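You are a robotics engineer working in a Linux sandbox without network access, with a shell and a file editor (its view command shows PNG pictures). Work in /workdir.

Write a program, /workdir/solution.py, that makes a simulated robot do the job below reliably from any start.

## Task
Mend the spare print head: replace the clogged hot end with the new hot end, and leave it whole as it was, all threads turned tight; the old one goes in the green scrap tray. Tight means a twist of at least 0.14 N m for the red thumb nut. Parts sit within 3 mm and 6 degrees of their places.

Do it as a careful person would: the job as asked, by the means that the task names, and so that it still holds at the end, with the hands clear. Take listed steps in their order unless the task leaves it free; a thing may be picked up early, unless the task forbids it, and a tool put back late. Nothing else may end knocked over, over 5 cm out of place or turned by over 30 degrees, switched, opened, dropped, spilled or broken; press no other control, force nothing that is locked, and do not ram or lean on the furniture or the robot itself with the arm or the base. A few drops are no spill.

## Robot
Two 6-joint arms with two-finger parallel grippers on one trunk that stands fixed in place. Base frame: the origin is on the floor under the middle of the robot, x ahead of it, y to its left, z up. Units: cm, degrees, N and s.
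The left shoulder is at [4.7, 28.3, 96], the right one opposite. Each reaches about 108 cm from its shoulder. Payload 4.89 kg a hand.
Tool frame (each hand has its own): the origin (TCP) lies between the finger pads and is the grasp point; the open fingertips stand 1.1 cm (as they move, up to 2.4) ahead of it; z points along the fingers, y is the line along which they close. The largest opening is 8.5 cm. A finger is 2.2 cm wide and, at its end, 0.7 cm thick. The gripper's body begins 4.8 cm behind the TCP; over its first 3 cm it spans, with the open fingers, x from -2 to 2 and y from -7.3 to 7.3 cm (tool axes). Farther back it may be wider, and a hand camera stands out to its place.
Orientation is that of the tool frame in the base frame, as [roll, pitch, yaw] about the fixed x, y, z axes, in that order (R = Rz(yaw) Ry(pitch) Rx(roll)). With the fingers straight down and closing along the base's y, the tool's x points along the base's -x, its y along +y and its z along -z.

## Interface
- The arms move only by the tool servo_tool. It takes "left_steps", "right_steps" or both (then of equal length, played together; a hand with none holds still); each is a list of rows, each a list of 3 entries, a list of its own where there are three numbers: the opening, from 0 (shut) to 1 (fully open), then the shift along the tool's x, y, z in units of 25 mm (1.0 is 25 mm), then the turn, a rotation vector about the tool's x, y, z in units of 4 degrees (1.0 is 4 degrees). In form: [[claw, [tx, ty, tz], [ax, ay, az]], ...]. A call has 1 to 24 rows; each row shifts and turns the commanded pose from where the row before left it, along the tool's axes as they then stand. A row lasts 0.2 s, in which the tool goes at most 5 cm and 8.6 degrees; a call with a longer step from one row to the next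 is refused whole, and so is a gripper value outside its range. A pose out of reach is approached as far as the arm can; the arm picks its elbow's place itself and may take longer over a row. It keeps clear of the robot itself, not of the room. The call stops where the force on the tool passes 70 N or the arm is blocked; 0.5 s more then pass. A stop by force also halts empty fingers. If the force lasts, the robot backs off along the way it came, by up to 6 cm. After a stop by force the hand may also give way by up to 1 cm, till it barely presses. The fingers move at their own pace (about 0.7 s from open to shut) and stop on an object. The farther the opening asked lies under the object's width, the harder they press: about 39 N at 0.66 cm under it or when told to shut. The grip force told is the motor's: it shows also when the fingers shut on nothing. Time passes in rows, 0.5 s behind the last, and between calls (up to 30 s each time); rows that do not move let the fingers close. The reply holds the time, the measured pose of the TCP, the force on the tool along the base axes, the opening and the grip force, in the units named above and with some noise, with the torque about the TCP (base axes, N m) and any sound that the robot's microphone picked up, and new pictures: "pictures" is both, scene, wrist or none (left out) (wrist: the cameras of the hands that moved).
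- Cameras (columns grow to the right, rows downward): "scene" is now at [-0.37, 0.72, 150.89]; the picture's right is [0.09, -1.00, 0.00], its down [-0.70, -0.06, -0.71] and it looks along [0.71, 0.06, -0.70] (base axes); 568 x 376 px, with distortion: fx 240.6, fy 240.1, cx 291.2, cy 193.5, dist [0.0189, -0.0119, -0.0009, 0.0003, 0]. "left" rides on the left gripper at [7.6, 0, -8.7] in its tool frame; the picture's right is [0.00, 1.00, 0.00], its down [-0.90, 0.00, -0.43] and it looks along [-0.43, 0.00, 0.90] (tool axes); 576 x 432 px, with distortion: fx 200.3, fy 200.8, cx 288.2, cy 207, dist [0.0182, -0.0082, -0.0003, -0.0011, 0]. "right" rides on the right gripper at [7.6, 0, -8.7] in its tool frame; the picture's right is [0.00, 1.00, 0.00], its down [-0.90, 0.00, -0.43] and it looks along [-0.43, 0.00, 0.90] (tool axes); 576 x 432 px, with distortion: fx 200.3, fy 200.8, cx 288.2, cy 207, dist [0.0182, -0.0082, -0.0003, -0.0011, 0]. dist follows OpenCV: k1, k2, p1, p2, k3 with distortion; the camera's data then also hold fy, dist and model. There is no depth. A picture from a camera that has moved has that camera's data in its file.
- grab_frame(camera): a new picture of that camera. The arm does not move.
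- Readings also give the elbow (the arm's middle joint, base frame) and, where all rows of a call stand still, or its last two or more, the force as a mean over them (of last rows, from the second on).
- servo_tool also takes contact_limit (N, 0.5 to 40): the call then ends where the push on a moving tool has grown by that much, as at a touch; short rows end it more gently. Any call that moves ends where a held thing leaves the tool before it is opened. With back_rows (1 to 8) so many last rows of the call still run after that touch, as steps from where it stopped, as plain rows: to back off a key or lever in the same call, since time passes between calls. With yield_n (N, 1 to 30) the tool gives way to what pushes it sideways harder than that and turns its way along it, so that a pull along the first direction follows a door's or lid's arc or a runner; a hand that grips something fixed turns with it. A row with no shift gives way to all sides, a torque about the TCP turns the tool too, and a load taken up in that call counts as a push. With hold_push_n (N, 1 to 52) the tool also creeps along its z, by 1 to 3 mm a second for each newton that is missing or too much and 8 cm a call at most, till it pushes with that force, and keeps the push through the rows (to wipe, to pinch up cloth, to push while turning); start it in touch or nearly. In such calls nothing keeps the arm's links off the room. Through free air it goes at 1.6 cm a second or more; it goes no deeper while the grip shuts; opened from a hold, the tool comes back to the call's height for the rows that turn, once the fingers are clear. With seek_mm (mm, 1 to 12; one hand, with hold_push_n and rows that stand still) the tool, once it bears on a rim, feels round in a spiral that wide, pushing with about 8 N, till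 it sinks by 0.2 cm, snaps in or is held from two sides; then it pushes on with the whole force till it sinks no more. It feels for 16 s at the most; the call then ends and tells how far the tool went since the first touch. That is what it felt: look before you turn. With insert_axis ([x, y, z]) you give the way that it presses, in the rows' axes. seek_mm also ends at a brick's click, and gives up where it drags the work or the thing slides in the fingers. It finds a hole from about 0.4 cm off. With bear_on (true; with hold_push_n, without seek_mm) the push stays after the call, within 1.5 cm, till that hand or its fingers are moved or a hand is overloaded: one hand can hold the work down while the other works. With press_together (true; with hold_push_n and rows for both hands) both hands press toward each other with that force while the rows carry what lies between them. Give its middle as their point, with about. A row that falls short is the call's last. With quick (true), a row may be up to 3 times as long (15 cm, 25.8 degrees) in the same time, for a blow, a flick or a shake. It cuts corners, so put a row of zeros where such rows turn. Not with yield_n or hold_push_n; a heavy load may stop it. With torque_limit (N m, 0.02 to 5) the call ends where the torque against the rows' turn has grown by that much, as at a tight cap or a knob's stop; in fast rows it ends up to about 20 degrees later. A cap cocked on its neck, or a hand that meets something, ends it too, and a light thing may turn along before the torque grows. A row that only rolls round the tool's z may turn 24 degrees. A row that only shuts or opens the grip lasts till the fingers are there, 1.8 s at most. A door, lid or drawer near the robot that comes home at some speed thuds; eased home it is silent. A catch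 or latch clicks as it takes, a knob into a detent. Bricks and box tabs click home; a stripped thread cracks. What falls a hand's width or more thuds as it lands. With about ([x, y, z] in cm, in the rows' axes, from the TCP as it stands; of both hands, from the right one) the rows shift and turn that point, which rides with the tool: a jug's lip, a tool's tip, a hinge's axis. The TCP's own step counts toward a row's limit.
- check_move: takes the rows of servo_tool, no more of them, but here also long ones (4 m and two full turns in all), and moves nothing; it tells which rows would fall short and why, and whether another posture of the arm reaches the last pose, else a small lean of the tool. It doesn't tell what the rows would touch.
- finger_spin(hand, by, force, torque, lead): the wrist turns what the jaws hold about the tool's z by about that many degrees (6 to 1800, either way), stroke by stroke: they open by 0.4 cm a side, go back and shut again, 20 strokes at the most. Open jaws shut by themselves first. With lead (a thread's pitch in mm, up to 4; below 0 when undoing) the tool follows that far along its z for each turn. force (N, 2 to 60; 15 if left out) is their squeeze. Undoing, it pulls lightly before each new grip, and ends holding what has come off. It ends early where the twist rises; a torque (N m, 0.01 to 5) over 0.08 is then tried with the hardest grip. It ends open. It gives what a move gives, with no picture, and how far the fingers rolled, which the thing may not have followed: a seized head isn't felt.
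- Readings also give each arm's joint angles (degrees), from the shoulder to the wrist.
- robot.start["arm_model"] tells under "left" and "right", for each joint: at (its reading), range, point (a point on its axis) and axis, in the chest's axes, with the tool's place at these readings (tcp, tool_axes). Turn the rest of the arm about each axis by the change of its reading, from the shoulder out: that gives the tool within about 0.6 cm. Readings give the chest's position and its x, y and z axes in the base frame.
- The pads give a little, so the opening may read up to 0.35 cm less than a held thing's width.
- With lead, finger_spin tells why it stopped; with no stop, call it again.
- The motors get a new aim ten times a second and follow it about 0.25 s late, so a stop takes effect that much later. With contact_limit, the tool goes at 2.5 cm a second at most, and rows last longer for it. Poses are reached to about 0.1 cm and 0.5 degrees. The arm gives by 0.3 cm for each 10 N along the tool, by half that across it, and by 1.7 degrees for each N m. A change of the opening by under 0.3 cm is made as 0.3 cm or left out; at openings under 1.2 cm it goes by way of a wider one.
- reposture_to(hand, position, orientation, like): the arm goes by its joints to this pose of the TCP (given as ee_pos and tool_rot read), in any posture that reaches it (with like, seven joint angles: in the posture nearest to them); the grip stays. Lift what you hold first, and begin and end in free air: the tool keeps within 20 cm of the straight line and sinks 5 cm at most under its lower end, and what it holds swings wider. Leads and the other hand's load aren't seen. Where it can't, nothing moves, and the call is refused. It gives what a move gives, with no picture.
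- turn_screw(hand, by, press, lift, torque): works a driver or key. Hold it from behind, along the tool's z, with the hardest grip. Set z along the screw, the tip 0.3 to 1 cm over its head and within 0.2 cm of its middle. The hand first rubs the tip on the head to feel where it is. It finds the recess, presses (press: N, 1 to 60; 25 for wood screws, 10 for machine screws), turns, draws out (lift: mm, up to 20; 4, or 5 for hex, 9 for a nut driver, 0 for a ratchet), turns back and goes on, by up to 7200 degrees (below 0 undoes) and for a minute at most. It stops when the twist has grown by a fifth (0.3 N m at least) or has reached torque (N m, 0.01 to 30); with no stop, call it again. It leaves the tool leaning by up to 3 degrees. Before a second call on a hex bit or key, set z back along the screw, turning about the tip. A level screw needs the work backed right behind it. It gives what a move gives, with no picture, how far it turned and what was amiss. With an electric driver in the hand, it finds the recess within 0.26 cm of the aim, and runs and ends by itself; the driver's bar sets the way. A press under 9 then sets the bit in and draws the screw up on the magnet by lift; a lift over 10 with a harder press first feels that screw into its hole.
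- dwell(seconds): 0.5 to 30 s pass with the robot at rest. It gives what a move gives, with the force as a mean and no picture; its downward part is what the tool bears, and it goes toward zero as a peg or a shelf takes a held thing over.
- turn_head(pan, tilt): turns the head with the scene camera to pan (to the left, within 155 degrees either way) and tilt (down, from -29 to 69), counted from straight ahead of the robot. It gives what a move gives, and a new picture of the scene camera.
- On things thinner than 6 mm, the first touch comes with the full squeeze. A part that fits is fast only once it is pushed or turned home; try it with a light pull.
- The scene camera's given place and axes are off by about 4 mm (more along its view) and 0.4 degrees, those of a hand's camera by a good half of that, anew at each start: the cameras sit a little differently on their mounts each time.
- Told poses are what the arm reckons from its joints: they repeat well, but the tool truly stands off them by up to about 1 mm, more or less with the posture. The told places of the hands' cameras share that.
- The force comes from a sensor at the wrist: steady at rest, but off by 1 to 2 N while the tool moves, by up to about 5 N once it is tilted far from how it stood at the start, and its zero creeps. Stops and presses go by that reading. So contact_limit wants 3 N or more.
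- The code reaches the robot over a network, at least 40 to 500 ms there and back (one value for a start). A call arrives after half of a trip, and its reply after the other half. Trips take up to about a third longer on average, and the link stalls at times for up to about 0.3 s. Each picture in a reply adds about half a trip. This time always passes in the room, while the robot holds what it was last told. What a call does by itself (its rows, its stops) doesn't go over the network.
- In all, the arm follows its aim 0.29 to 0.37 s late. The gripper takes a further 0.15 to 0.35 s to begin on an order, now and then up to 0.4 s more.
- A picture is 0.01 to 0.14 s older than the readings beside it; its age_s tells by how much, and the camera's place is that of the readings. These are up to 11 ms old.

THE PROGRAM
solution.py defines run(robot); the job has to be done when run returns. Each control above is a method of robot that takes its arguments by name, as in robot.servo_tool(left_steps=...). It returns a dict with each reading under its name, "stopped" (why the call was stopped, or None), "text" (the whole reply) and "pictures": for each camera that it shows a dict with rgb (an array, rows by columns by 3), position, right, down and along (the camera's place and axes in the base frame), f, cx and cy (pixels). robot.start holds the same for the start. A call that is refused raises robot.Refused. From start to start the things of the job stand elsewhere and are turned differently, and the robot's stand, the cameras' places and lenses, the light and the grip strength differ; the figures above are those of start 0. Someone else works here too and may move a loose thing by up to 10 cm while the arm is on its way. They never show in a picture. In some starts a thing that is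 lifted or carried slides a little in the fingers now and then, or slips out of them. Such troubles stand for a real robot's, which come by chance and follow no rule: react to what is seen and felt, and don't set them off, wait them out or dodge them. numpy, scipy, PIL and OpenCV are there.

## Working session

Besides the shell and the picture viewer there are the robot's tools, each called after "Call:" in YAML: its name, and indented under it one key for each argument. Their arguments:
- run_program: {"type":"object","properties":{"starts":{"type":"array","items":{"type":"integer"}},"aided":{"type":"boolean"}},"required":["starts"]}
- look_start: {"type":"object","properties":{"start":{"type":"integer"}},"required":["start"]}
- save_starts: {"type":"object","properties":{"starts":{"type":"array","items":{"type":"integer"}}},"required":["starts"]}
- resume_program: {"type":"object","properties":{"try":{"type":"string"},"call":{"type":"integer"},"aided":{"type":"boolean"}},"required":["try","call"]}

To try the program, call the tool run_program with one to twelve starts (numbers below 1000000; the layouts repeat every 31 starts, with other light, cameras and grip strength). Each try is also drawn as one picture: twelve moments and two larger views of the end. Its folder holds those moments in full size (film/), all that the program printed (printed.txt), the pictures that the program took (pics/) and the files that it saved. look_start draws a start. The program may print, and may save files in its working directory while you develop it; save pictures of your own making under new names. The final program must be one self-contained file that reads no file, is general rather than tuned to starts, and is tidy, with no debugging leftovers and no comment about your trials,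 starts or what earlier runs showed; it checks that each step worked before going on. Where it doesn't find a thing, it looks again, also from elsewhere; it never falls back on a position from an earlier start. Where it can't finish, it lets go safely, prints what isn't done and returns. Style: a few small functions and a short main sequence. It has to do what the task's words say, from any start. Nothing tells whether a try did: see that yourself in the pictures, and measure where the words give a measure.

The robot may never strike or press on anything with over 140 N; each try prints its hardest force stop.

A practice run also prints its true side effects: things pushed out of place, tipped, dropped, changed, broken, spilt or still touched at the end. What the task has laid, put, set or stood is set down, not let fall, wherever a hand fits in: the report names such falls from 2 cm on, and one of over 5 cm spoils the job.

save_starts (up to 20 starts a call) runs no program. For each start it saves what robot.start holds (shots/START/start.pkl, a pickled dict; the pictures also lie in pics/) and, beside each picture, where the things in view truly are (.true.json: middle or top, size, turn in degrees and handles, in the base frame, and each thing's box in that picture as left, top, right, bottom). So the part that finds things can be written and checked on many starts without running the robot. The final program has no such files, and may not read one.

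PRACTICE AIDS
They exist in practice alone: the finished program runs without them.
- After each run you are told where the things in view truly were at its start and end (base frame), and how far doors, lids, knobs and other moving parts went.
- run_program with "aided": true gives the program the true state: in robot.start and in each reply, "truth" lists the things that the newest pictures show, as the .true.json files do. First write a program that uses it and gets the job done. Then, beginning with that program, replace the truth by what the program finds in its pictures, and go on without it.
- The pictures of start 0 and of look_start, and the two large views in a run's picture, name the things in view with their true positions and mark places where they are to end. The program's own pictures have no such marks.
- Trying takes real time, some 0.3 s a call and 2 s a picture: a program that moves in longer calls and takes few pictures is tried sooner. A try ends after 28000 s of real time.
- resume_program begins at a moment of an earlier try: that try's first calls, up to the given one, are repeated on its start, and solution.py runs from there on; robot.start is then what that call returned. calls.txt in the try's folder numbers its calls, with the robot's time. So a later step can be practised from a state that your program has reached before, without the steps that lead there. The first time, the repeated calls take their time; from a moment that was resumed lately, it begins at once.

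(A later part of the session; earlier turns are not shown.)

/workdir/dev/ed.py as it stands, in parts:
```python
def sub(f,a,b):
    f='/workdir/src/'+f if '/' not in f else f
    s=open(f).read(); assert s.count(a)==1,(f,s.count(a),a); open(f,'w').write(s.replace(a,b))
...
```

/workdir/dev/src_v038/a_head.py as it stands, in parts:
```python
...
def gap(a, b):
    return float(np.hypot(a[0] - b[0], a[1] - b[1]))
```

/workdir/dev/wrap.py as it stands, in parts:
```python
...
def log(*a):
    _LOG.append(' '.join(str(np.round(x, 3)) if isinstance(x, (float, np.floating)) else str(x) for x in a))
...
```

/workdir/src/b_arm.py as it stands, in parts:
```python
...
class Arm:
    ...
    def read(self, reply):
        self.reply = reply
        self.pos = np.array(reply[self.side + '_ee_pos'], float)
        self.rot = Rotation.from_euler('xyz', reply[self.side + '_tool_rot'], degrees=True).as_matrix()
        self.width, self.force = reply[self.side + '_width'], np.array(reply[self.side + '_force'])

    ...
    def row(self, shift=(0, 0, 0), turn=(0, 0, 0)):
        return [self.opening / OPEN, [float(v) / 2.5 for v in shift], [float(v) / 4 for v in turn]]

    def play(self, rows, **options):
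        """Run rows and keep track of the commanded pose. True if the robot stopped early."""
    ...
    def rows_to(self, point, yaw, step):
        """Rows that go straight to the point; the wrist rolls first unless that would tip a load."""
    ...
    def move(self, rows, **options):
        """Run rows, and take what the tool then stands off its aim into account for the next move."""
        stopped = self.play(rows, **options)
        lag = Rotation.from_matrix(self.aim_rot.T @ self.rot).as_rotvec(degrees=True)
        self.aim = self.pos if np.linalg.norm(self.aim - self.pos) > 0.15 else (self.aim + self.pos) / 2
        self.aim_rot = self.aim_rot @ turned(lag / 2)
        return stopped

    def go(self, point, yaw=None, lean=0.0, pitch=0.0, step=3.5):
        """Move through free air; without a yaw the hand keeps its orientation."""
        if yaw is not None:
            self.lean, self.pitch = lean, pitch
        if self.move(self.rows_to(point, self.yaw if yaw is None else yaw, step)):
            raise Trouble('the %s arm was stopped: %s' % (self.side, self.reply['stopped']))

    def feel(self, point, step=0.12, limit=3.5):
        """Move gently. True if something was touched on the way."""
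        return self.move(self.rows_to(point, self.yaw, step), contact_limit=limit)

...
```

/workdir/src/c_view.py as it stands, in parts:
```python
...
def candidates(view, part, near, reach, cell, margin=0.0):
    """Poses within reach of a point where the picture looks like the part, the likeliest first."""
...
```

```bash
cd /workdir && cat src/d_parts.py && sed -n 1,230p src/e_job.py
```

```text
# ---------------------------------------------------------------- the parts
# The head's frame lies midway between its studs, with x toward the nozzle.

@dataclass
class Part:
    name: str
    patches: list           # (colour, height, shape); 'no ...' where a colour must be absent
    threshold: float        # least score of those patches
    radius: float           # they lie within this square
    period: float = 5.0     # they look the same after this turn
    refine: object = None   # corrects a rough pose from a close picture
    homing: float = 0.0     # how much a candidate loses for each cm from its last place


@dataclass
class LoosePart(Part):
    colours: tuple = ()
    overlaps: tuple = ()    # how well each of them has to match its shape
    solids: list = None     # (its share of each colour, corners)
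    two_sided: bool = False     # it is the same upside down
    holds: list = None      # (point, axis, width) by which it can be picked up however it lies
    rolling_holds: list = None  # those about which it can be rolled upright
    alike: float = 360.0    # it looks the same after this turn about its own axis,
    spins: tuple = (0,)     # and after these it can be gripped in the same way
    grip_yaws: tuple = (0,)     # of the hand that puts it on the head
    tips: float = 0.0       # height of the fingertips over its foot in that grip
    width: float = 0.0      # between the fingers
    opening: float = OPEN   # clears it and its neighbours on the head
    room: object = None     # the bench that it covers, with the fingers round it
    entry: float = 0.0      # how far over its seat it meets the studs or the cradle's rim

    @property
    def corners(self):
        return np.vstack([corners for _, corners in self.solids])

    @property
    def height(self):
        return self.corners[:, 2].max()


SCREWS = cuboid((3.5, -6.8), (3.6, -3.6), (1.8,))
CRADLE = cuboid((-1.65, 1.65), (-1.65, 1.65), (1.6, 2.15))
MOTOR = cuboid((-8.3, -4.1), (-2.1, 2.1), (1.7, 5.0))
HEAD_SOLIDS = [cuboid((-8.5, 5.2), (-5.2, 5.2), (0, 1.7)), CRADLE, MOTOR,
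               prism(0.3, (0, 6.0)) + [0, 3.6, 0], prism(0.3, (0, 6.0)) - [0, 3.6, 0]]
TRAY_WALLS = ([cuboid((5.6 * side, 6 * side), (-5, 5), (0, 2.2)) for side in (1, -1)]
              + [cuboid((-6, 6), (4.6 * side, 5 * side), (0, 2.2)) for side in (1, -1)])
HEAT_SINK = cuboid((-1.3, 1.3), (-1.2, 1.2), (0, 2.2))
BLOCK = cuboid((1.73, 2.79), (-0.96, 0.96), (0.39, 1.81))
COLLAR = cuboid((-2.5, -1.3), (-0.6, 0.6), (0.5, 1.7))
X, Y, Z = np.eye(3)
ACROSS_NUT = [((0, 0, 1.4), unit(yaw), 2.2) for yaw in range(0, 180, 30)]

find_screw = ring_finder(0.72, 0.87, ('grey', 0.16, 0.47, 0))
find_hole = ring_finder(0.6, 0.55, ('grey', 0.3, 9.0, 1))
find_bore = ring_finder(0.64, 0.55, ('brass', 0.2, 0.43, 0), ('grey', 0.25, 0.43, 0.5))
follow_head = fit_rings(find_screw, SCREWS, 2)

HEAD = Part('print head', [
    ('dark', 1.6, box(2.6, 5.0, 5.0)),
    ('dark', 1.6, between(box(-9, -2.5, 2.5), box(-8.3, -2.6, 5.0))),
    ('no dark', 1.6, between(box(-8.7, 5.4, 5.4), box(-9.7, 6.4, 6.4))),
    ('no dark', 5.0, box(-7.9, -4.5, 1.7))],
    0.65, 12.0, 360, fit_rings(find_screw, SCREWS, 3))
WHOLE_HEAD = replace(HEAD, patches=HEAD.patches + [('yellow', 3.4, box(-2.1, 2.1, 4.7))], threshold=0.45)
TRAY = Part('scrap tray', [
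    ('green', 1.5, box(-6, 6, 5)),
    ('no green', 1.5, between(box(-6.5, 6.5, 5.5), box(-8, 8, 7)))],
    0.75, 10.6, 180)
SHROUD = LoosePart(
    'fan shroud', [('yellow', 2.5, disc(5.0)), ('no yellow', 2.5, between(disc(6.0), disc(7.0)))], 0.4, 7.5,
    refine=fit_rings(find_hole, [np.array([0, 3.6, 3.0])], 1), homing=0.01,
    colours=('yellow',), overlaps=(0.55,),
    solids=[((1,), cuboid((-2.1, 2.1), (2.7, 4.7), (0, 3))), ((1,), cuboid((-2.1, 2.1), (-2.7, -4.7), (0, 3))),
            ((1,), cuboid((-2.1, 2.1), (-2.7, 2.7), (2.6, 3))), ((0,), cuboid((-2, 2), (-2, 2), (3, 4)))],
    holds=[((0, 0, 2.9), X, 4.2), ((0, 3.7, 1.4), X, 4.2), ((0, -3.7, 1.4), X, 4.2),
           ((0.8, 0, 3.3), Z, 1.4), ((-0.8, 0, 3.3), Z, 1.4), ((0, 3.5, 1.5), Z, 3.0), ((0, -3.5, 1.5), Z, 3.0)],
    rolling_holds=[((x, y, 0.7), Y, 2.0) for x in (1, -1) for y in (3.7, -3.7)],
    alike=180.0, grip_yaws=(90, 270), tips=2.96, width=4.0, opening=5.2, room=box(-3.6, 3.6, 4.7), entry=4.4)
NUT = LoosePart(
    'thumb nut', [('red', 1.5, disc(1.1)), ('no red', 1.5, between(disc(2.0), disc(2.8)))], 0.6, 3.0,
    refine=fit_rings(find_bore, [np.array([0, 0, 2.2])], 1), homing=0.02,
    colours=('red',), overlaps=(0.66,),
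    solids=[((1,), prism(1.15, (0.6, 2.2))), ((1,), prism(0.7, (0, 0.6))),
            ((0,), prism(0.43, (2.2,))), ((0,), prism(0.43, (0,)))],
    holds=ACROSS_NUT + [((0, 0, 1.1), Z, 2.2)], rolling_holds=ACROSS_NUT,
    alike=1.0, spins=(0, 36, -36, 72, -72, 108, -108, 144, -144, 180),
    grip_yaws=(90, 270), tips=0.4, width=2.17, opening=3.0, room=box(-2.6, 2.6, 1.4), entry=0.8)
NEW_END = LoosePart(
    'new hot end', [('blue', 1.5, disc(0.75)), ('no blue', 1.5, between(disc(1.7), disc(2.6)))], 0.65, 5.2,
    refine=fit_blue_block, homing=0.01, colours=('blue', 'ribbed'), overlaps=(0.55, 0.33),
    solids=[((1, 0), BLOCK), ((0, 1), HEAT_SINK)], two_sided=True,
    holds=[((x, 0, 1.1), axis, 2.4) for x in (0, 1.6, -1.6) for axis in (Y, Z)],
    rolling_holds=[((0.6, 0, 1.1), X, 6.2)],
    tips=0.55, width=2.42, opening=3.2, room=box(-3.7, 3.7, 2.7), entry=0.25)
OLD_END = replace(
    NEW_END, name='clogged hot end', threshold=0.6, refine=None, homing=0.02,
    colours=('brown', 'ribbed'), overlaps=(0.45, 0.45),
    patches=[('brown', 1.5, disc(1.2)), ('no brown', 1.5, between(disc(3.8), disc(5.0)))],
    solids=[((1, 0), BLOCK), ((1, 1), HEAT_SINK), ((1, 0), COLLAR)], rolling_holds=[])


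@dataclass(eq=False)
class Item:
    """A part that is moved: its seat in the head's frame, and its pose when it is off the head."""
    part: LoosePart
    seat: tuple
    place: object = None
    turn: float = 0.0       # while it is held: the hand's yaw less its own,
    pitch: float = 0.0      # the hand's pitch that keeps it level,
    held: Lie = None        # and how it lies in the tool's frame
    failed: tuple = ()      # the holds that were tried in vain since it was last moved


# ---------------------------------------------------------------- looking

BENCH_LEVEL = 80.0      # nominal; the true level is felt on the head
TRAVEL = 10.6           # heights over the bench: of the empty hand on its way,
CARRY = 7.3             # of a carried part's foot,
CLOSE, WIDE = 11.5, 26.0    # and of the hand for close and wide pictures


class Work:
    """The arms and what is known about the bench."""

    def __init__(self, robot):
        self.robot = robot
        self.arms = self.right, self.left = Arm(robot, 'right'), Arm(robot, 'left')
        self.main = self.arm = self.right       # the one that works on the head, and the one in use
        self.head = None
        self.tray = None
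        self.nuts = [Item(NUT, (0, 3.6, 5.2)), Item(NUT, (0, -3.6, 5.2))]
        self.shroud = Item(SHROUD, (0, 0, 1.6))
        self.old_end, self.new_end = Item(OLD_END, (0, 0, 1.9)), Item(NEW_END, (0, 0, 1.9))
        self.items = self.nuts + [self.shroud, self.old_end, self.new_end]

    @property
    def level(self):
        return BENCH_LEVEL if self.head is None else self.head[2]

    def seat(self, item):
        return np.r_[placed(self.head, item.seat), self.head[3]]

    def pose(self, item):
        return self.seat(item) if item.place is None else item.place


def look(work, point, yaw, height, ahead=3.0):
    """Take a picture of a point of the bench from above."""
    arm = work.arm
    yaw = arm.allowed(point, yaw)
    tcp, lean = arm.aim_at(at_height(point, work.level) - unit(yaw) * ahead, height)
    arm.opening = arm.opening if arm.load else OPEN
    arm.go(tcp, yaw, lean)
    view = arm.view()
    if arm.load:
        corners = arm.load.held.points(arm.load.part.corners)
        view.hide(arm.pos + (1.3 * corners - 0.3 * corners.mean(0)) @ arm.rot.T)
    return view


def sweep(arm, point, wrists):
    """The yaws for some wrist angles, or for their opposites if those begin nearer."""
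    return arm.yaw_at(point, np.multiply(wrists, 1 if arm.wrist(arm.aim, arm.yaw) > 0 else -1))


def wide_views(work, point):
    return (look(work, point, yaw, WIDE) for yaw in sweep(work.arm, point, [140, 60, -60, -140]))


def guesses(work, part, last):
    """Where to look for a part: where it was last, then wherever wide pictures of the bench suggest."""
    if last is not None:
        yield last
    tried, near = [], at_level(work.head if last is None else last, work.level)
    for offset in ([0, 0, 0], [-12, 14, 0], [0, -20, 0]):
        for margin, view in product((0.17, -0.03), wide_views(work, work.head[:3] + offset)):
            for guess in candidates(view, part, near, 40, part.radius / 18, margin):
                in_reach = min(arm.aim_at(guess, CLOSE)[1] for arm in work.arms) < MAX_LEAN
                if in_reach and all(gap(guess, other) > 3 for other in tried):
                    tried.append(guess)
                    yield guess


def inspect(work, part, guess):
    """Follow a guess up with close pictures till the head or the tray lies right under the camera."""
    for retry in range(3):
        yaw = guess[3] if part.period == 360 else work.arm.handier(guess, guess[3])
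        view = look(work, guess, yaw, CLOSE, 7.0 if part is TRAY else 3.0)
        found = candidates(view, part, at_level(guess, work.level), 12, part.radius / 40)
        if not found:
            return None
        pose = part.refine(view, found[0], 0.9) if part.refine else found[0]
        log('inspect', part.name, pose, getattr(best_match, 'scores', ''))  #DBG
        if pose is not None and (retry or (gap(pose, guess) < 3 and abs(pose[3] - guess[3]) < 20)):
            return pose
        guess = found[0]
    return None


def find(work, part, last):
    """The pose of the head or the tray."""
    for guess in guesses(work, part, last):
        pose = inspect(work, part, guess)
        if pose is not None:
            return pose
    raise Trouble('the %s was not found' % part.name)


def find_head(work):
    work.head = find(work, HEAD, work.head)


def without_likes(work, item, view):
    """Blank out what has a part's colour and is known to be something else."""
    if item.part is SHROUD:
        view.hide(placed(work.head, CRADLE))
    for other in work.items:
        if other is not item and other.part is item.part:
            view.hide(placed(work.pose(other), prism(1.4, (-0.6, 2.4))))
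    return view


def survey(work, item, guess):
    """Follow a guess up with a picture from above and three from the sides."""
    part, yaws = item.part, sweep(work.arm, guess, [125, 0, -125])
    views = [without_likes(work, item, look(work, guess, yaws[0], CLOSE, 7.0))]
    for spot in candidates(views[0], part, at_level(guess, work.level), 9, part.radius / 30)[:1]:
        views += [without_likes(work, item, look(work, spot, yaw, CLOSE, 0.0)) for yaw in yaws]
        return fit_lie(views, part, spot)
    return None


def locate(work, item):
    """How a loose part lies."""
    for guess in guesses(work, item.part, item.place):
        lie = survey(work, item, guess)
        if lie is not None:
            if item.place is not None:      # of the turns that look alike, take the one that it had
                change = item.place[3] - lie.pose[3]
                lie.axes = lie.axes @ turned(UP * (change - wrap(change, item.part.alike)))
            item.place = lie.pose
            return lie
    raise Trouble('the %s was not found' % item.part.name)


# ---------------------------------------------------------------- choosing grips and places
# A grip is (turn, pitch): the hand's yaw less the part's, and the hand's pitch.

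MAP_CELL = 0.3
ROLL_FROM, ROLL_TO = -22.0, 56.0    # pitches of the hand that rolls a part onto its next face
FINGER = np.vstack([cuboid(np.linspace(-1.1, 1.1, 6), np.arange(*span, 0.4), [-behind])     # from its pad's tip
                    for span, behind in (((0.2, 1.1), 0), ((0.2, 1.9), 1.2), ((2.2, 3.1), 3.5), ((3.4, 5.1), 5.0))])


def grips(part):
    """The ways to hold a part for putting it on the head, the most upright first."""
    return [(turn, pitch) for pitch in (0, -6, 6, -12, 12, -18, 18) for turn in part.grip_yaws]


def reach_left(arm, part, feet, yaw, pitch):
    """The arm's reserve when it carries a part over these points of the bench; none if its wrist is too twisted."""
    fingers = arm.rotation(None, yaw, 0, pitch)[:, 2]
    tcp = feet[..., :3] + UP * (CARRY + part.tips) - FINGERTIP * fingers
    return np.where(abs(arm.wrist(tcp - 24.2 * fingers, yaw)) < WRIST_LIMIT, arm.reserve(tcp, fingers), -np.inf)


def serves(work, item, grip, feet, yaw, reserve):
    """Whether a grip takes a part, with this yaw on these points of the bench, to its seat and back."""
    arm, seat, (turn, pitch) = work.main, at_level(work.seat(item), work.level), grip
    wrists = arm.wrist(feet, yaw + turn), arm.wrist(seat, seat[3] + turn)
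    return ((reach_left(arm, item.part, seat, seat[3] + turn, pitch) > LEAST_RESERVE + 0.1)
            & (reach_left(arm, item.part, feet, yaw + turn, pitch) > reserve)
            & ((abs(wrists[0] - wrists[1]) < 150) | (pitch == 0)))


def lowest_tips(work, item, point, yaw, pitch, width):
    """How low the open fingers can come round a part without meeting the head, the tray or another part."""
    fingers = np.vstack([(FINGER + Y * width / 2) * [1, side, 1] for side in (1, -1)])
    fingers = fingers @ work.arm.rotation(point, yaw, 0, pitch).T
    fingers += at_height(point, -fingers[:, 2].min())
    things = [(work.head, HEAD_SOLIDS), (work.tray, TRAY_WALLS)] + [
        (work.pose(other), [corners for _, corners in other.part.solids]) for other in work.items if other is not item]
    heights = [work.level]
    for pose, solids in things:
        local = (fingers - pose[:3]) @ turned([0, 0, pose[3]])
        for corners in solids:
            over = ((local > corners.min(0) - 0.25) & (local < corners.max(0) + 0.25))[:, :2].all(1)
            heights += list(corners[:, 2].max() - local[over, 2])
    return max(heights) + 0.2


def serving_grip(work, item):
    """A grip that takes a part from where it stands to its seat, if there is one."""
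    part = item.part
    for turn, pitch in grips(part):
        for spin in part.spins:
            pose = item.place + [0, 0, 0, spin]
            if (serves(work, item, (turn, pitch), pose, pose[3], REACH_RESERVE)
                    and lowest_tips(work, item, pose[:3], pose[3] + turn, pitch, part.width) < pose[2] + part.tips):
                item.place = pose
                return turn, pitch
    return None


def best_hold(work, item, lie):
    """The fingertips' point, yaw, pitch and width for picking a part up as it lies; a pitch is for rolling it."""
    arm, part, top = work.arm, item.part, lie.axes[:, 2]
    holds = [(hold, 0.0) for hold in part.holds]
    holds += [(hold, ROLL_FROM) for hold in part.rolling_holds if lie.toppled and arm is work.right]
    options = []
    for index, ((point, axis, width), pitch) in enumerate(holds):
        middle, line = lie.points(point), lie.axes @ axis
        for side, twist, shift in product((90, -90), (0, -15, 15), (0, -0.5, 0.5, -0.9, 0.9)):
            yaw = arm.allowed(middle, heading(line) + side + twist)
            tips = middle + shift * unit(yaw) - 0.6 * UP
            _, lean = hand_for(arm, at_height(tips, work.level + TRAVEL - FINGERTIP), yaw, pitch)
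            if pitch and (shift > 0 or lean > 25 or not part.two_sided and top @ unit(yaw) < -0.3):
                continue
            raised = max(lowest_tips(work, item, tips, yaw, pitch, width + 0.8) - tips[2], 0)
            merit = (middle[2] - 6 * line[2] ** 2 + (2 - 6 * raised if pitch else -raised) - 3 * raised ** 2
                     - 0.3 * np.hypot(*point[:2]) - 3 * abs(line @ unit(yaw)) - 2 * abs(shift)
                     - abs(arm.wrist(middle, yaw)) / 900 - lean / 30 - 2.5 * item.failed.count(index))
            options.append((merit, index, tips + UP * raised, yaw, pitch, width))
    log('hold', *max(options, key=lambda option: option[0]))  #DBG
    _, index, *hold = max(options, key=lambda option: option[0])
    item.failed += (index,)
    return hold


def free_bench(work, item):
    """A field round the head, and which of its points are bare bench that the big shroud will not need."""
    field = grid(30, MAP_CELL) + work.head[:3]
    seen, bare = np.sum([bare_bench(view, work.head, field) for view in wide_views(work, work.head)], 0)
    _, labels, stats, _ = cv2.connectedComponentsWithStats(np.uint8(2 * bare <= seen))
    stain = stats[labels, cv2.CC_STAT_AREA] * MAP_CELL ** 2 < 5
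    free = ((labels == 0) | stain) & ~covered(box(-9.0, 5.7, 6.0), work.head, field)
    if item is not work.shroud and work.shroud.place is None and work.old_end.place is None:
        free &= ~covered(SHROUD.room, best_place(work, work.shroud, field, free)[0], field)
    return field, free
```

```bash
cd /workdir && sed -n 231,460p src/e_job.py
```

```text
def best_place(work, item, field, free):
    """The pose near the head that leaves a part the most room, and a grip that serves there."""
    arm, part, options = work.arm, item.part, []
    room = cv2.distanceTransform(np.pad(np.uint8(free), 1), cv2.DIST_L2, 5)[1:-1, 1:-1] * MAP_CELL
    for yaw in work.main.yaw_at(work.head, np.arange(-130, 131, 20)) - part.grip_yaws[0]:
        margin = cv2.erode(room, np.uint8(covered(part.room, [0, 0, 0, yaw], grid(6, MAP_CELL))))
        feet, margin = field[margin > 0.25], margin[margin > 0.25]
        merit = (40 * np.minimum(margin, 0.9) + 8 * np.minimum(margin, 1.8) + 2 * np.minimum(margin, 4)
                 - np.linalg.norm(feet - work.head[:3], axis=-1))
        lack = REACH_RESERVE - reach_left(arm, part, feet, yaw + item.turn, item.pitch) if arm.load is item else 0
        for grip in grips(part):
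            usable = serves(work, item, grip, feet, yaw, REACH_RESERVE + 0.5) & (lack < 5)
            if usable.any():
                score = np.where(usable, merit - abs(grip[1]) - 6 * np.maximum(lack, 0), -np.inf)
                options.append((score.max(), np.r_[feet[score.argmax()], yaw], grip))
    if not options:
        raise Trouble('there is no free place for the ' + part.name)
    log('place', part.name, *max(options, key=lambda option: option[0]))  #DBG
    return max(options, key=lambda option: option[0])[1:]


def open_place(work, field, free):
    """A roomy pose on the bench, at which the right hand can also pitch far over toward the bench's open side."""
    arm = work.right
    yaw = arm.azimuth(work.head) + 72

    def area(obstacles, shape):
        kernel = np.float32(covered(shape, [0, 0, 0, yaw], grid(30, MAP_CELL)))
        return cv2.filter2D(np.float32(obstacles), -1, kernel * MAP_CELL ** 2)

    tall = covered(box(-8.5, 5.2, 5.2), work.head, field) | covered(SHROUD.room, work.pose(work.shroud), field)
    above = field + UP * TRAVEL
    reserve = np.min([arm.reserve(above, arm.rotation(None, yaw, 0, ROLL_TO)[:, 2]) - 3,
                      3 * (arm.reserve(above) + 7), work.main.reserve(above)], 0)
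    cost = (6 * area(~free, box(-4, 4, 5.5)) + 0.3 * area(~free, box(-12, -4, 6)) + area(tall, box(-28, -2, 9))
            + np.linalg.norm(field - work.head[:3], axis=-1) - 5 * np.minimum(reserve, 0))
    log('open place', field.reshape(-1, 3)[cost.argmin()], yaw, cost.min(), reserve.ravel()[cost.argmin()])  #DBG
    return np.r_[field.reshape(-1, 3)[cost.argmin()], yaw]


# ---------------------------------------------------------------- handling

def rise(work):
    """Lift the hand, or its load, clear of the studs."""
    arm = work.arm
    height = work.level + (CARRY + arm.load_depth(arm.rot) if arm.load else TRAVEL) - arm.pos[2]
    if height > 0.3:
        arm.go(arm.aim + UP * height, step=2.0)


def use_arm(work, arm):
    """Take the other arm out of the way."""
    other = work.left if arm is work.right else work.right
    rest = np.array([42.0, 36.0 * other.sign, 114.0])
    if gap(other.aim, rest) > 1:
        other.go(other.aim + (UP - 0.4 * unit(other.azimuth(other.aim))) * max(work.level + 20 - other.aim[2], 0))
        other.go(rest, other.yaw_at(rest, 0))
    work.arm = arm


def finger_lift(width):
    """How far the fingertips draw back as they open this wide."""
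    return 1.33 * ((width - 1.1) / 7.4) ** 2


def hand_for(arm, tips, yaw, pitch=0.0):
    """The TCP and the least lean that put the fingertips at a point."""
    _, lean = arm.aim_at(tips, FINGERTIP, yaw, pitch, LEAST_RESERVE)
    rot = arm.rotation(tips, yaw, lean, pitch)
    return tips + UP * 1.1 * np.abs(rot[2, :2]).sum() - FINGERTIP * rot[:, 2], lean


def come_down(work, tips, yaw, opening, pitch=0.0):
    """Lower the open fingertips to a point."""
    arm, above = work.arm, at_height(tips, work.level + TRAVEL - FINGERTIP)
    tcp, lean = hand_for(arm, above, yaw, pitch)
    arm.opening = opening + lean / 30
    arm.go(tcp, yaw, lean, pitch)
    if abs(arm.width - arm.opening) > 0.3:
        arm.fingers(arm.opening)
    arm.idle_force = arm.force
    if arm.feel(tcp + tips - above, step=0.35) and arm.pos[2] > (tcp + tips - above)[2] + 0.3:
        raise Trouble('the fingers met something on their way down')


def shut_on(arm, name, width, tolerance=0.16):
    if abs(arm.fingers(0) - width) > tolerance:
        raise Trouble('the fingers did not shut on the ' + name)


def take(work, item, lie, tips, turn, pitch):
    """Note how a part lies in the fingers that have just shut on it."""
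    arm = work.arm
    pitch += arm.lean * unit(arm.azimuth(tips)) @ unit(arm.yaw)
    square = arm.rotation(None, arm.yaw, 0, pitch)
    item.held = Lie((tips - arm.pos) @ arm.rot * [1, 0, 1] + (lie.origin - tips) @ square, square.T @ lie.axes)
    item.turn, item.pitch, arm.load = turn, pitch, item


def grasp(work, item, grip, slack=0.0):
    """Grip a part that stands upright, on its seat or on the bench."""
    part, pose, (turn, pitch) = item.part, work.pose(item), grip
    tips = pose[:3] + UP * part.tips
    come_down(work, tips, pose[3] + turn, part.opening + slack, pitch)
    item.place = pose
    shut_on(work.arm, part.name, part.width)
    take(work, item, Lie(pose[:3], turned([0, 0, pose[3]])), tips, turn, pitch)


def lift_out(work):
    """Lift the load, gently at first, from a place that it is not to go back to."""
    arm, item, start = work.arm, work.arm.load, work.arm.pos
    if arm.feel(start + UP, step=0.12, limit=9.0) or arm.force[2] < arm.idle_force[2] - 2.5:
        arm.feel(start, limit=9.0)
        arm.load = None
        item.place = None if gap(item.place, work.seat(item)) < 0.3 else item.place
        raise Trouble('the %s is still fast' % item.part.name)
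    item.place = None
    rise(work)


def draw_out(work, item, lie):
    """Draw a part that the fingers cannot get round into the open, with their shut tips on its top."""
    arm, corners = work.arm, lie.points(item.part.corners)
    top = corners[corners[:, 2] > corners[:, 2].max() - 0.3].mean(0)

    def hindrance(way):
        path = [top + distance * unit(way) for distance in (-0.4, 0.8, 2.0, 3.5)]
        return sum(lowest_tips(work, item, point, way, 0, 0) + gap(point, work.head) / 100 for point in path)

    way = min(range(0, 360, 15), key=hindrance)
    log('draw out', top, way, hindrance(way) / 4)  #DBG
    come_down(work, top - 0.4 * unit(way) + UP * 0.6, arm.handier(top, way), 0)
    arm.feel(arm.aim - UP * 1.2)
    arm.feel(arm.aim + 4 * unit(way) - UP * 0.1, step=0.3, limit=6.0)
    item.failed = ()
    raise Trouble('the %s had to be drawn into the open' % item.part.name)


def pick_up(work, item, lie):
    """Lift a part however it lies, with an arm that reaches it well. True if it is held for rolling it over."""
    leans = {arm: arm.aim_at(lie.pose, TRAVEL)[1] for arm in work.arms}
    wanted = work.right if lie.toppled and item.part.rolling_holds else work.main
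    use_arm(work, wanted if leans[wanted] < 18 else min(leans, key=leans.get))
    if len(item.failed) > 2:
        draw_out(work, item, lie)
    tips, yaw, pitch, width = best_hold(work, item, lie)
    come_down(work, tips - UP * finger_lift(width), yaw, width + 1.4, pitch)
    shut_on(work.arm, item.part.name, width, 0.95)
    turn = yaw - lie.pose[3]
    turn = yaw - heading(lie.axes[:, 2]) if lie.toppled else turn - wrap(turn - item.part.grip_yaws[0], 180)
    take(work, item, lie, tips, turn, pitch)
    slope = np.degrees(np.arctan2(lie.axes[:, 2] @ unit(yaw), lie.axes[2, 2]))
    item.pitch = np.clip(item.pitch + wrap(slope, 90), -25, 35)
    lift_out(work)
    item.failed = ()
    return bool(pitch)


def carry(work, pose, roll=0.0):
    """Bring the load over a pose; it is level unless it is to be rolled."""
    arm, item = work.arm, work.arm.load
    yaw, pitch = (pose[3], roll) if roll else (arm.allowed(pose, pose[3] + item.turn), item.pitch)
    _, lean = hand_for(arm, at_height(pose, work.level + CARRY + item.part.tips), yaw, pitch)
    rot = arm.rotation(pose, yaw, lean, pitch)
    tcp = pose[:3] - rot @ item.held.points(UP * item.part.height / 2)
    arm.go(at_height(tcp, work.level + CARRY + arm.load_depth(rot)), yaw, lean, pitch, step=2.5)


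def lower(work, level):
    """Lower the load till it touches."""
    arm, item = work.arm, work.arm.load
    end = at_height(arm.aim, level + arm.load_depth(arm.rot))
    touched = arm.feel(end + UP, step=0.45) or arm.feel(end - UP)
    log('lower', touched, arm.pos[2] - end[2])  #DBG
    if not touched or arm.pos[2] > end[2] + 1.6:
        item.place = None
        raise Trouble('the %s found nothing to stand on' % item.part.name)
    item.place, arm.load = arm.load_pose, None


def release(work, opening):
    work.arm.fingers(opening)
    rise(work)


def set_down(work, pose):
    carry(work, pose)
    lower(work, pose[2])
    release(work, work.arm.width + 1.3)


def roll_over(work, pose):
    """Set the load down on an edge, so far rolled that it comes to rest on its next face."""
    arm = work.arm
    carry(work, pose, ROLL_TO)
    lower(work, pose[2])
    arm.fingers(arm.width + 0.8)
    arm.go(arm.aim - 3.5 * arm.rot[:, 2], step=0.5)
    rise(work)
    arm.go(arm.aim, pose[3])


def let_go(work):
    """Set down whatever is held, where it came from if it can be, and lift the hand clear."""
    arm, item = work.arm, work.arm.load
    if not item and arm.opening == 0:
        arm.fingers(max(arm.width + 0.8, 1.3))
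    rise(work)
    if item:
        set_down(work, open_place(work, *free_bench(work, item)) if item.place is None else item.place)


def height_error(work, item):
    """Feel with shut fingers how much higher a part's top is than on its seat."""
    arm, seat = work.arm, work.seat(item)
    tcp = seat[:3] + UP * (item.part.height + FINGERTIP)
    arm.opening = 0.0
    arm.go(at_height(tcp, work.level + TRAVEL), arm.handier(tcp, seat[3]))
    arm.fingers(0)
    if not arm.feel(tcp + UP * 0.8, step=0.35):
        arm.feel(tcp - UP * 1.3, step=0.1)
    error = arm.pos[2] - tcp[2]
    log('height', item.part.name, error)  #DBG
    rise(work)
    return error
```

```bash
cd /workdir && cat src/f_steps.py; cat build.sh; cat dev/ed.py
```

```text
# ---------------------------------------------------------------- getting ready

THREAD, THREAD_PITCH = 0.6, 0.1     # how far a nut runs down, in all and with each turn


def spot_head(work):
    """A rough pose of the head from the scene camera."""
    picture = work.robot.start['pictures']['scene']
    for pan, tilt in ((0, 45), (-30, 45), (30, 45), (0, 25), (0, 45)):
        found = candidates(View(picture), WHOLE_HEAD, np.array([70, 0, BENCH_LEVEL, 0]), 55, 0.5)
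        if found:
            return found[0]
        picture = work.robot.turn_head(pan=pan, tilt=tilt)['pictures']['scene']
    raise Trouble('the print head was not found')


def stud_reserve(arm, head):
    return arm.reserve(placed(head, cuboid((0,), (3.6, -3.6), (TRAVEL,)))).min()


def bring_near(work, spare=0.0):
    """Find the head, and slide it by its motor if the upright hand cannot work on it there."""
    arm, motor = work.arm, MOTOR.mean(0)
    for _ in range(3):
        find_head(work)
        head = work.head
        lack, wrist = REACH_RESERVE - stud_reserve(arm, head), arm.wrist(head, head[3])
        if lack < -spare and 10 * spare - WRIST_LIMIT < wrist < WRIST_LIMIT:
            return
        goal = head.copy()
        goal[3] += wrist - np.clip(wrist, 10 - WRIST_LIMIT, WRIST_LIMIT - 3)
        goal[:3] -= unit(heading(head[:3] - arm.base)) * max(lack + 1.0, 0)
        log('drag', goal - head)  #DBG
        come_down(work, placed(head, motor), arm.handier(head, head[3]), 6.0)
        shut_on(arm, 'motor', 4.2, 0.25)
        arm.go(arm.aim + placed(goal, motor) - placed(head, motor), arm.yaw + goal[3] - head[3], arm.lean, step=0.3)
        release(work, 6.0)
        work.head = goal
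    raise Trouble('the print head is out of reach')


def calibrate(work):
    """Find how the hand's camera really sits, from the head's screws seen from four sides."""
    arm, head, seen = work.arm, work.head, []
    for yaw in sorted(head[3] + np.arange(0, 360, 90), key=lambda yaw: arm.wrist(head, yaw)):
        view = look(work, placed(head, [-1, 0, 0]), yaw, CLOSE, 3.5)
        points = [(screw, find_screw(view, placed(head, screw), 1.1)) for screw in SCREWS]
        seen += [(view, screw, view.pixels(point)) for screw, point in points if point is not None]

    def misfit(values):
        pose, errors = head + np.insert(values[6:], 2, 0), [0.6 * values[:6]]
        for view, screw, pixel in seen:
            view.mount = values[:6]
            errors.append(view.pixels(placed(pose, screw)) - pixel)
        return np.concatenate(errors)

    fit = least_squares(misfit, np.zeros(9), loss='soft_l1', f_scale=0.3)
    log('calibrate', len(seen), fit.x, np.percentile(np.abs(fit.fun), [50, 80, 100]))  #DBG
    if len(seen) < 7 or np.percentile(np.abs(fit.fun), 80) > 0.6:
        raise Trouble('the pictures of the head do not agree')
    arm.mount, work.head = fit.x[:6], head + np.insert(fit.x[6:], 2, 0)


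def set_up(work):
    work.head = spot_head(work)
    for _ in range(2):
        work.main = max(work.arms, key=lambda arm: min(stud_reserve(arm, work.head), 3.0))
        use_arm(work, work.main)
        find_head(work)
    bring_near(work, spare=0.5)
    error = height_error(work, work.nuts[0]) + THREAD
    if error < -0.55:
        raise Trouble('the fingers felt no thumb nut on its stud')
    work.head[2] += error
    calibrate(work)
    work.tray = find(work, TRAY, work.tray)


def in_tray(work, lie, part):
    middle = lie.points(UP * part.height / 2)
    return covered(box(-4.7, 4.7, 3.7), work.tray, middle) and middle[2] < work.level + 1.1 + part.height / 2


def fetch(work, item):
    """Find a loose part, and move it till it stands upright where a grip takes it to its seat."""
    bench = None
    for _ in range(8):
        lie = locate(work, item)
        upright = lie.axes[2, 2] > 0.95 and abs(lie.origin[2] - work.level) < 0.5
        if upright and not in_tray(work, lie, item.part) and len(item.failed) < 2:
            item.place = at_level(lie.pose, work.level)
            if serving_grip(work, item):
                return
        bench = bench or free_bench(work, item)
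        if pick_up(work, item, lie):
            roll_over(work, open_place(work, *bench))
        else:
            set_down(work, open_place(work, *bench) if lie.toppled else best_place(work, item, *bench)[0])
        use_arm(work, work.main)
    raise Trouble('the %s could not be stood up within reach' % item.part.name)


# ---------------------------------------------------------------- threads

STROKE = 324.0          # a whole number of the nut's ten flats
TURNING_TIPS = 0.88     # height of the fingertips over a loose nut's foot at which they pass over the fan
PRESS = 15.0            # N; keeps the loose head from turning along
TIGHT = 0.26            # N m; well over the 0.14 that is asked for


def regrip(work, nut, wrist):
    """Swing the open fingers round to this wrist angle and take the nut anew."""
    arm, tcp = work.arm, work.seat(nut)[:3] + UP * (TURNING_TIPS + FINGERTIP)
    arm.fingers(NUT.opening)
    arm.go(tcp, arm.yaw_at(tcp, wrist))
    shut_on(arm, NUT.name, NUT.width, 0.25)


def reach_round(work, nut, wrist):
    tips = work.seat(nut)[:3] + UP * TURNING_TIPS
    come_down(work, tips, work.arm.yaw_at(tips, wrist), NUT.opening)


def turns(arm, angle, rate):
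    """Rows that turn clockwise, at most rate degrees each, and follow the thread."""
    count = int(abs(angle) / rate - 0.01) + 1
    return [arm.row((0, 0, THREAD_PITCH * angle / count / 360), (0, 0, angle / count))] * count


def unscrew(work, nut, yaw):
    """Undo a nut and leave it loose on its stud, with two flats toward fingers of this yaw."""
    arm = work.arm
    reach_round(work, nut, STROKE / 2)
    shut_on(arm, NUT.name, NUT.width, 0.25)
    arm.press(turns(arm, -72, 6), PRESS)
    for angle in [-STROKE] * 7 + [(arm.wrist(arm.pos, yaw) - STROKE / 2) % 36 - 72]:
        regrip(work, nut, STROKE / 2)
        if arm.play(turns(arm, angle, 23.5), torque_limit=0.1):
            regrip(work, nut, STROKE / 2)
            arm.press(turns(arm, -108, 8), PRESS)
    release(work, NUT.opening)


def tighten(work, nut):
    """Run a nut down, then turn it tight slowly while pressing the head onto the bench."""
    arm = work.arm
    reach_round(work, nut, -STROKE / 2)
    for _ in range(6):
        regrip(work, nut, -STROKE / 2)
        if arm.play(turns(arm, STROKE, 23.5), torque_limit=0.08):
            break
    for rate, limit in ((9, 0.1), (3.5, TIGHT)):
        for _ in range(16):
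            regrip(work, nut, -STROKE / 2)
            if 'torque' in str(arm.press(turns(arm, 16 * rate, rate), PRESS, torque_limit=limit)):
                break
        else:
            raise Trouble('a thumb nut does not get tight')
    release(work, NUT.opening)
    if abs(height_error(work, nut) + THREAD) > 0.12:
        raise Trouble('a thumb nut is not down on the shroud')


# ---------------------------------------------------------------- taking apart and putting together

def take_off(work, item):
    """Take a nut or the shroud off the head and set it down beside it."""
    if item.place is not None:
        fetch(work, item)
        return
    bring_near(work)
    place, grip = best_place(work, item, *free_bench(work, item))
    bring_near(work)
    if item.part is NUT:
        unscrew(work, item, work.head[3] + grip[0])
        find_head(work)
    grasp(work, item, grip)
    lift_out(work)
    set_down(work, place)


def scrap(work, item):
    """Take the old hot end out of its cradle and lay it in the tray."""
    work.tray = find(work, TRAY, work.tray)
    if item.place is None:
        bring_near(work)
        item.place = work.seat(item)
        grasp(work, item, (work.arm.handier(work.head, work.head[3]) - work.head[3], 0))
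        lift_out(work)
    else:
        lie = locate(work, item)
        if in_tray(work, lie, item.part):
            return
        pick_up(work, item, lie)
    work.tray = find(work, TRAY, work.tray)
    set_down(work, np.r_[work.tray[:3] + UP * 0.4, work.arm.handier(work.tray, work.tray[3]) - item.turn])
    if not in_tray(work, locate(work, item), item.part):
        raise Trouble('the clogged hot end is not in the tray')


def load_error(arm, view):
    """How far the load seems to sit off where it was taken."""
    part = arm.load.part
    ideal = np.r_[arm.load_pose[:3], arm.yaw - part.grip_yaws[0]]
    pose = part.refine(view, ideal, 0.7)
    log('grip_error', part.name, None if pose is None else (pose - ideal)[:3] @ turned([0, 0, arm.yaw]), best_match.scores[-1:])  #DBG
    if pose is None:
        raise Trouble('the %s is not seen between the fingers' % part.name)
    return (pose - ideal)[:3]


def seat_load(work):
    """Lower the load onto its seat, feeling round for the way in if it lands on a rim."""
    arm, item = work.arm, work.arm.load
    home, entry = arm.pos + (work.seat(item) - arm.load_pose)[:3], item.part.entry
    if not arm.feel(home + UP * (entry + 0.35), step=0.3):
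        log('settled', arm.pos - home)  #DBG
        arm.feel(home - UP * 0.5, step=0.1 if entry < 1 else 0.2, limit=4.0)
    log('seat', item.part.name, arm.pos - home)  #DBG
    if arm.pos[2] > home[2] + entry / 2:
        arm.press([arm.row()] * 24, 8, seek_mm=3)
        log('seek', item.part.name, arm.pos - home)  #DBG
    elif arm.pos[2] > home[2] + 0.12:
        arm.press([arm.row()] * 10, 8)
        log('push', item.part.name, arm.pos - home)  #DBG
    if not -0.45 < arm.pos[2] - home[2] < 0.15 + entry / 5:
        raise Trouble('the %s does not go into its seat' % item.part.name)
    item.place, arm.load = None, None
    release(work, item.part.opening)


def bring_to_seat(work, item):
    """Take a part from the bench and hold it over its seat, knowing just where both are."""
    arm = work.arm
    bring_near(work)
    grip = serving_grip(work, item)
    if grip is None:
        raise Trouble('no grip takes the %s to the head' % item.part.name)
    item.failed += ('upright',)
    log('grip', item.part.name, grip)  #DBG
    grasp(work, item, grip, slack=0.6)
    item.held.origin += load_error(arm, arm.view()) @ arm.rot
    rise(work)
    carry(work, work.seat(item))
    view = arm.view()
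    if np.linalg.norm(load_error(arm, view)) > 0.17:
        raise Trouble('the %s has slid in the fingers' % item.part.name)
    head = follow_head(view, work.head, 0.9)
    log('follow', None if head is None else head - work.head, best_match.scores)  #DBG
    if head is None:
        raise Trouble('the print head is not where it was')
    work.head = head


def put_on(work, item):
    """Seat a part on the head and feel that it is there; turn a nut tight."""
    if item.place is not None:
        fetch(work, item)
        if item is work.shroud:
            put_on(work, work.new_end)      # it must still sit right when it gets covered
        bring_to_seat(work, item)
        seat_load(work)
    bring_near(work)
    low, high = (-THREAD - 0.12, 0.4) if item.part is NUT else (-0.15, 0.1)
    if not low < height_error(work, item) < high:
        item.place = work.seat(item)
        raise Trouble('the %s does not sit right' % item.part.name)
    if item.part is NUT:
        tighten(work, item)


def attempt(work, step, *args, tries=12):
    """Do a step, beginning anew with empty hands when something goes wrong."""
    for _ in range(tries):
        try:
            log('STEP', step.__name__, args and args[0].part.name)  #DBG
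            let_go(work)
            if work.arm is not work.main:
                use_arm(work, work.main)
            step(work, *args)
            return True
        except Trouble as trouble:
            print('%s: %s' % (step.__name__.replace('_', ' '), trouble))
            log('TROUBLE', trouble)  #DBG
    return False


def withdraw(work):
    for arm in work.arms:
        use_arm(work, arm)


def run(robot):
    work = Work(robot)
    first, second = work.nuts
    steps = [(set_up,), (fetch, work.new_end),
             (take_off, first), (take_off, second), (take_off, work.shroud), (scrap, work.old_end),
             (put_on, work.new_end), (put_on, work.shroud), (put_on, first), (put_on, second)]
    while steps and attempt(work, *steps[0]):
        steps.pop(0)
    attempt(work, withdraw)
    for step, *items in steps:
        print('Not done:', step.__name__.replace('_', ' '), *[item.part.name for item in items])
#!/bin/bash
cd /workdir
if [ "$1" = final ]; then cat src/[a-f]_*.py | grep -v '#DBG$' > solution.py; else cat src/[a-f]_*.py dev/wrap.py > solution.py; fi
python -m py_compile solution.py && wc -l solution.py
def sub(f,a,b):
    f='/workdir/src/'+f if '/' not in f else f
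    s=open(f).read(); assert s.count(a)==1,(f,s.count(a),a); open(f,'w').write(s.replace(a,b))
def span(f,a,b,new):
    f='/workdir/src/'+f
    s=open(f).read(); i=s.index(a); j=s.index(b,i+1) if b else len(s); open(f,'w').write(s[:i]+new+s[j:])
A,B,C,D,E,F='a_head.py','b_arm.py','c_view.py','d_parts.py','e_job.py','f_steps.py'
```

```bash
cd /workdir && cat > /tmp/e1.py <<'EOF'
exec(open('dev/ed.py').read())
sub(B,'''    def feel(self, point, step=0.12, limit=3.5):''','''    def edge_to(self, point, yaw, lean):
        """Move slowly where something tall may stand in the way, and rise from whatever is touched."""
        self.lean, self.pitch = lean, 0.0
        if self.move(self.rows_to(point, yaw, 3.5), contact_limit=8.0, torque_limit=0.5):
            log('edge touch', self.pos, self.reply['stopped'])  #DBG
            self.play([self.row(2.0 * self.aim_rot[2])] * 3)

    def feel(self, point, step=0.12, limit=3.5):''')
sub(E,'''    arm.go(tcp, yaw, lean)
    view = arm.view()
''','''    exposed = any(gap(end, work.head) > 18 and end[2] < work.level + 18 for end in (arm.aim, tcp))
    (arm.edge_to if exposed and not arm.load else arm.go)(tcp, yaw, lean)
    view = arm.view()
''')
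sub(E,'candidates(view, part, near, 40, part.radius / 18, margin)','candidates(view, part, near, 40 if last is None else 30, part.radius / 18, margin)')
sub(D,'0.65, 12.0, 360, fit_rings','0.75, 12.0, 360, fit_rings')
EOF
python /tmp/e1.py && ./build.sh && cat dev/ev.sh dev/lg.sh dev/wrap.py; grep -h "cand print head" runs/038*/log.txt | head -5; ls runs | tail -5
```

```text
1473 solution.py
#!/bin/bash
# ev.sh RUN [from to] : events only
awk -v a=${2:-0} -v b=${3:-99999} '/^#/{n=substr($1,2)+0; if ($0 ~ /stopped/ && n>=a && n<=b) print; next} n>=a&&n<=b{print n": "$0}' /workdir/runs/$1/log.txt | grep -v "^[0-9]*: \(drift\|cand\|inspect\|place fan${X}\)" | sed "s/np.float64//g; s/array//g; s/  */ /g; s/{'contact_limit': /cl/; s/stopped in row.*/STOP/; s/TRUTH \(.*\) ((.*-> /T \1 /" | cut -c1-${W:-150}
#!/bin/bash
# usage: lg.sh RUN from to  : compact log between call numbers
grep -v '^cand' /workdir/runs/$1/log.txt | awk -v a=$2 -v b=$3 '/^#/{n=substr($1,2)+0} n>=a&&n<=b' | grep -v "${4:-TRUTH \(fan\|clog\|nuts\)}" | sed "s/stopped in row/STOP/; s/(\(right\|left\) hand)//; s/: the force on the tool changed.*/ force/; s/{.contact_limit.: /cl/; s/np.float64//g; s/array//g" | cut -c1-${W:-200}


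# ================= development wrapper =================
import pickle, time, traceback
np.set_printoptions(precision=2, suppress=True, linewidth=220)
_LOG = []
def log(*a):
    _LOG.append(' '.join(str(np.round(x, 3)) if isinstance(x, (float, np.floating)) else str(x) for x in a))
class Proxy:
    def __init__(s, robot):
        s.r = robot; s.start = robot.start; s.n = 0; s.T = {}; s.Refused = robot.Refused; s.t = 0; s.pics = []; s.last = None
        s.truth(robot.start)
    def note(s, *a):
        k = max(i for i, l in enumerate(_LOG[-12:], max(len(_LOG) - 12, 0)) if l.startswith('#'))
        _LOG[k] += ' '.join(map(str, a))
    def truth(s, r):
        seen = []
        if bool(r.get('truth')) != s.T.get('has'): s.T['has'] = bool(r.get('truth')); log('   TRUTH given', s.T['has'], str(r.get('truth'))[:80])
        for t in r.get('truth') or []:
            if 'centre' not in t: continue
            v = (tuple(t['centre']), t.get('yaw'), t.get('tilt'))
            if t['name'] == 'red thumb nut': seen.append(v); continue
            if t['name'] in s.T and s.T[t['name']] != v: log('   TRUTH', t['name'], s.T[t['name']], '->', v)
            elif t['name'] not in s.T and t['name'] in ('spare print head', 'new hot end', 'green scrap tray'): log('   TRUTH', t['name'], v)
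            s.T[t['name']] = v
        if seen and any(v not in s.T.get('nuts', []) for v in seen): log('   TRUTH nuts', seen); s.T['nuts'] = seen
    def __getattr__(s, name):
        def call(**kw):
            r = getattr(s.r, name)(**kw); s.n += 1
            if name == 'grab_frame':
                log('#%d pic %s' % (s.n, kw['camera']))
            else:
                side = 'left' if 'left_steps' in kw else 'right'
                rows = kw.get(side + '_steps', [])
                o = {k: v for k, v in kw.items() if 'steps' not in k}
                text = r['text']; extra = [l for l in text.split('\n') if any(w in l.lower() for w in ('sound', 'hear', 'short', 'reach', 'felt', 'seek', 'sank'))]
                s.t = r['time']; s.last = np.array(r[side + '_ee_pos'])
                log('#%d t%.1f %s n%d' % (s.n, r['time'], side[0], len(rows)), o or '', r[side + '_ee_pos'], r[side + '_tool_rot'], 'j6', r[side + '_joint angles'][-1], 'w', r[side + '_width'], 'F', r[side + '_force'], 'Mz', r[side + '_moment'][2], r['stopped'] or '', extra or '')
            s.truth(r)
            return r
        return call
_run = run
def run(robot):
    p = Proxy(robot); t0 = time.process_time()
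    try:
        _run(p)
    except Exception:
        print(traceback.format_exc()[-1500:]); log(traceback.format_exc())
    finally:
        open('log.txt', 'w').write('\n'.join(_LOG) + '\n')
        print('calls', p.n, 'time', p.t, 'cpu', round(time.process_time() - t0))
cand print head [(0.76, [83.0, -5.5, 80.0, -30.0]), (0.49, [49.5, 9.0, 80.0, 150.0]), (0.47, [88.0, 15.0, 80.0, -40.0])]
cand print head [(0.93, [83.6, -6.1, 80.0, -25.0])]
cand print head [(0.93, [83.7, -6.0, 80.0, -25.0])]
cand print head [(0.93, [83.7, -6.0, 80.0, -25.0])]
cand print head [(0.93, [83.6, -6.3, 79.9, -30.0])]
045_start24
046_start24
047_start24
048_start2
049_start2
```

```bash
cd /workdir && for d in runs/037* runs/038*; do grep -h "cand print head" $d/log.txt | tail -n +2 | sed 's/cand print head \[(\([0-9.]*\),.*/\1/' | sort | head -1; done | tr '\n' ' '
```

```text
0.91 0.89 0.92 0.84 0.92 0.8 0.74 0.83 0.91 0.82 0.91 0.82 0.92 0.93 0.87 0.9 0.91 0.73 0.92 0.9 0.92 0.91 0.88 0.83 
```

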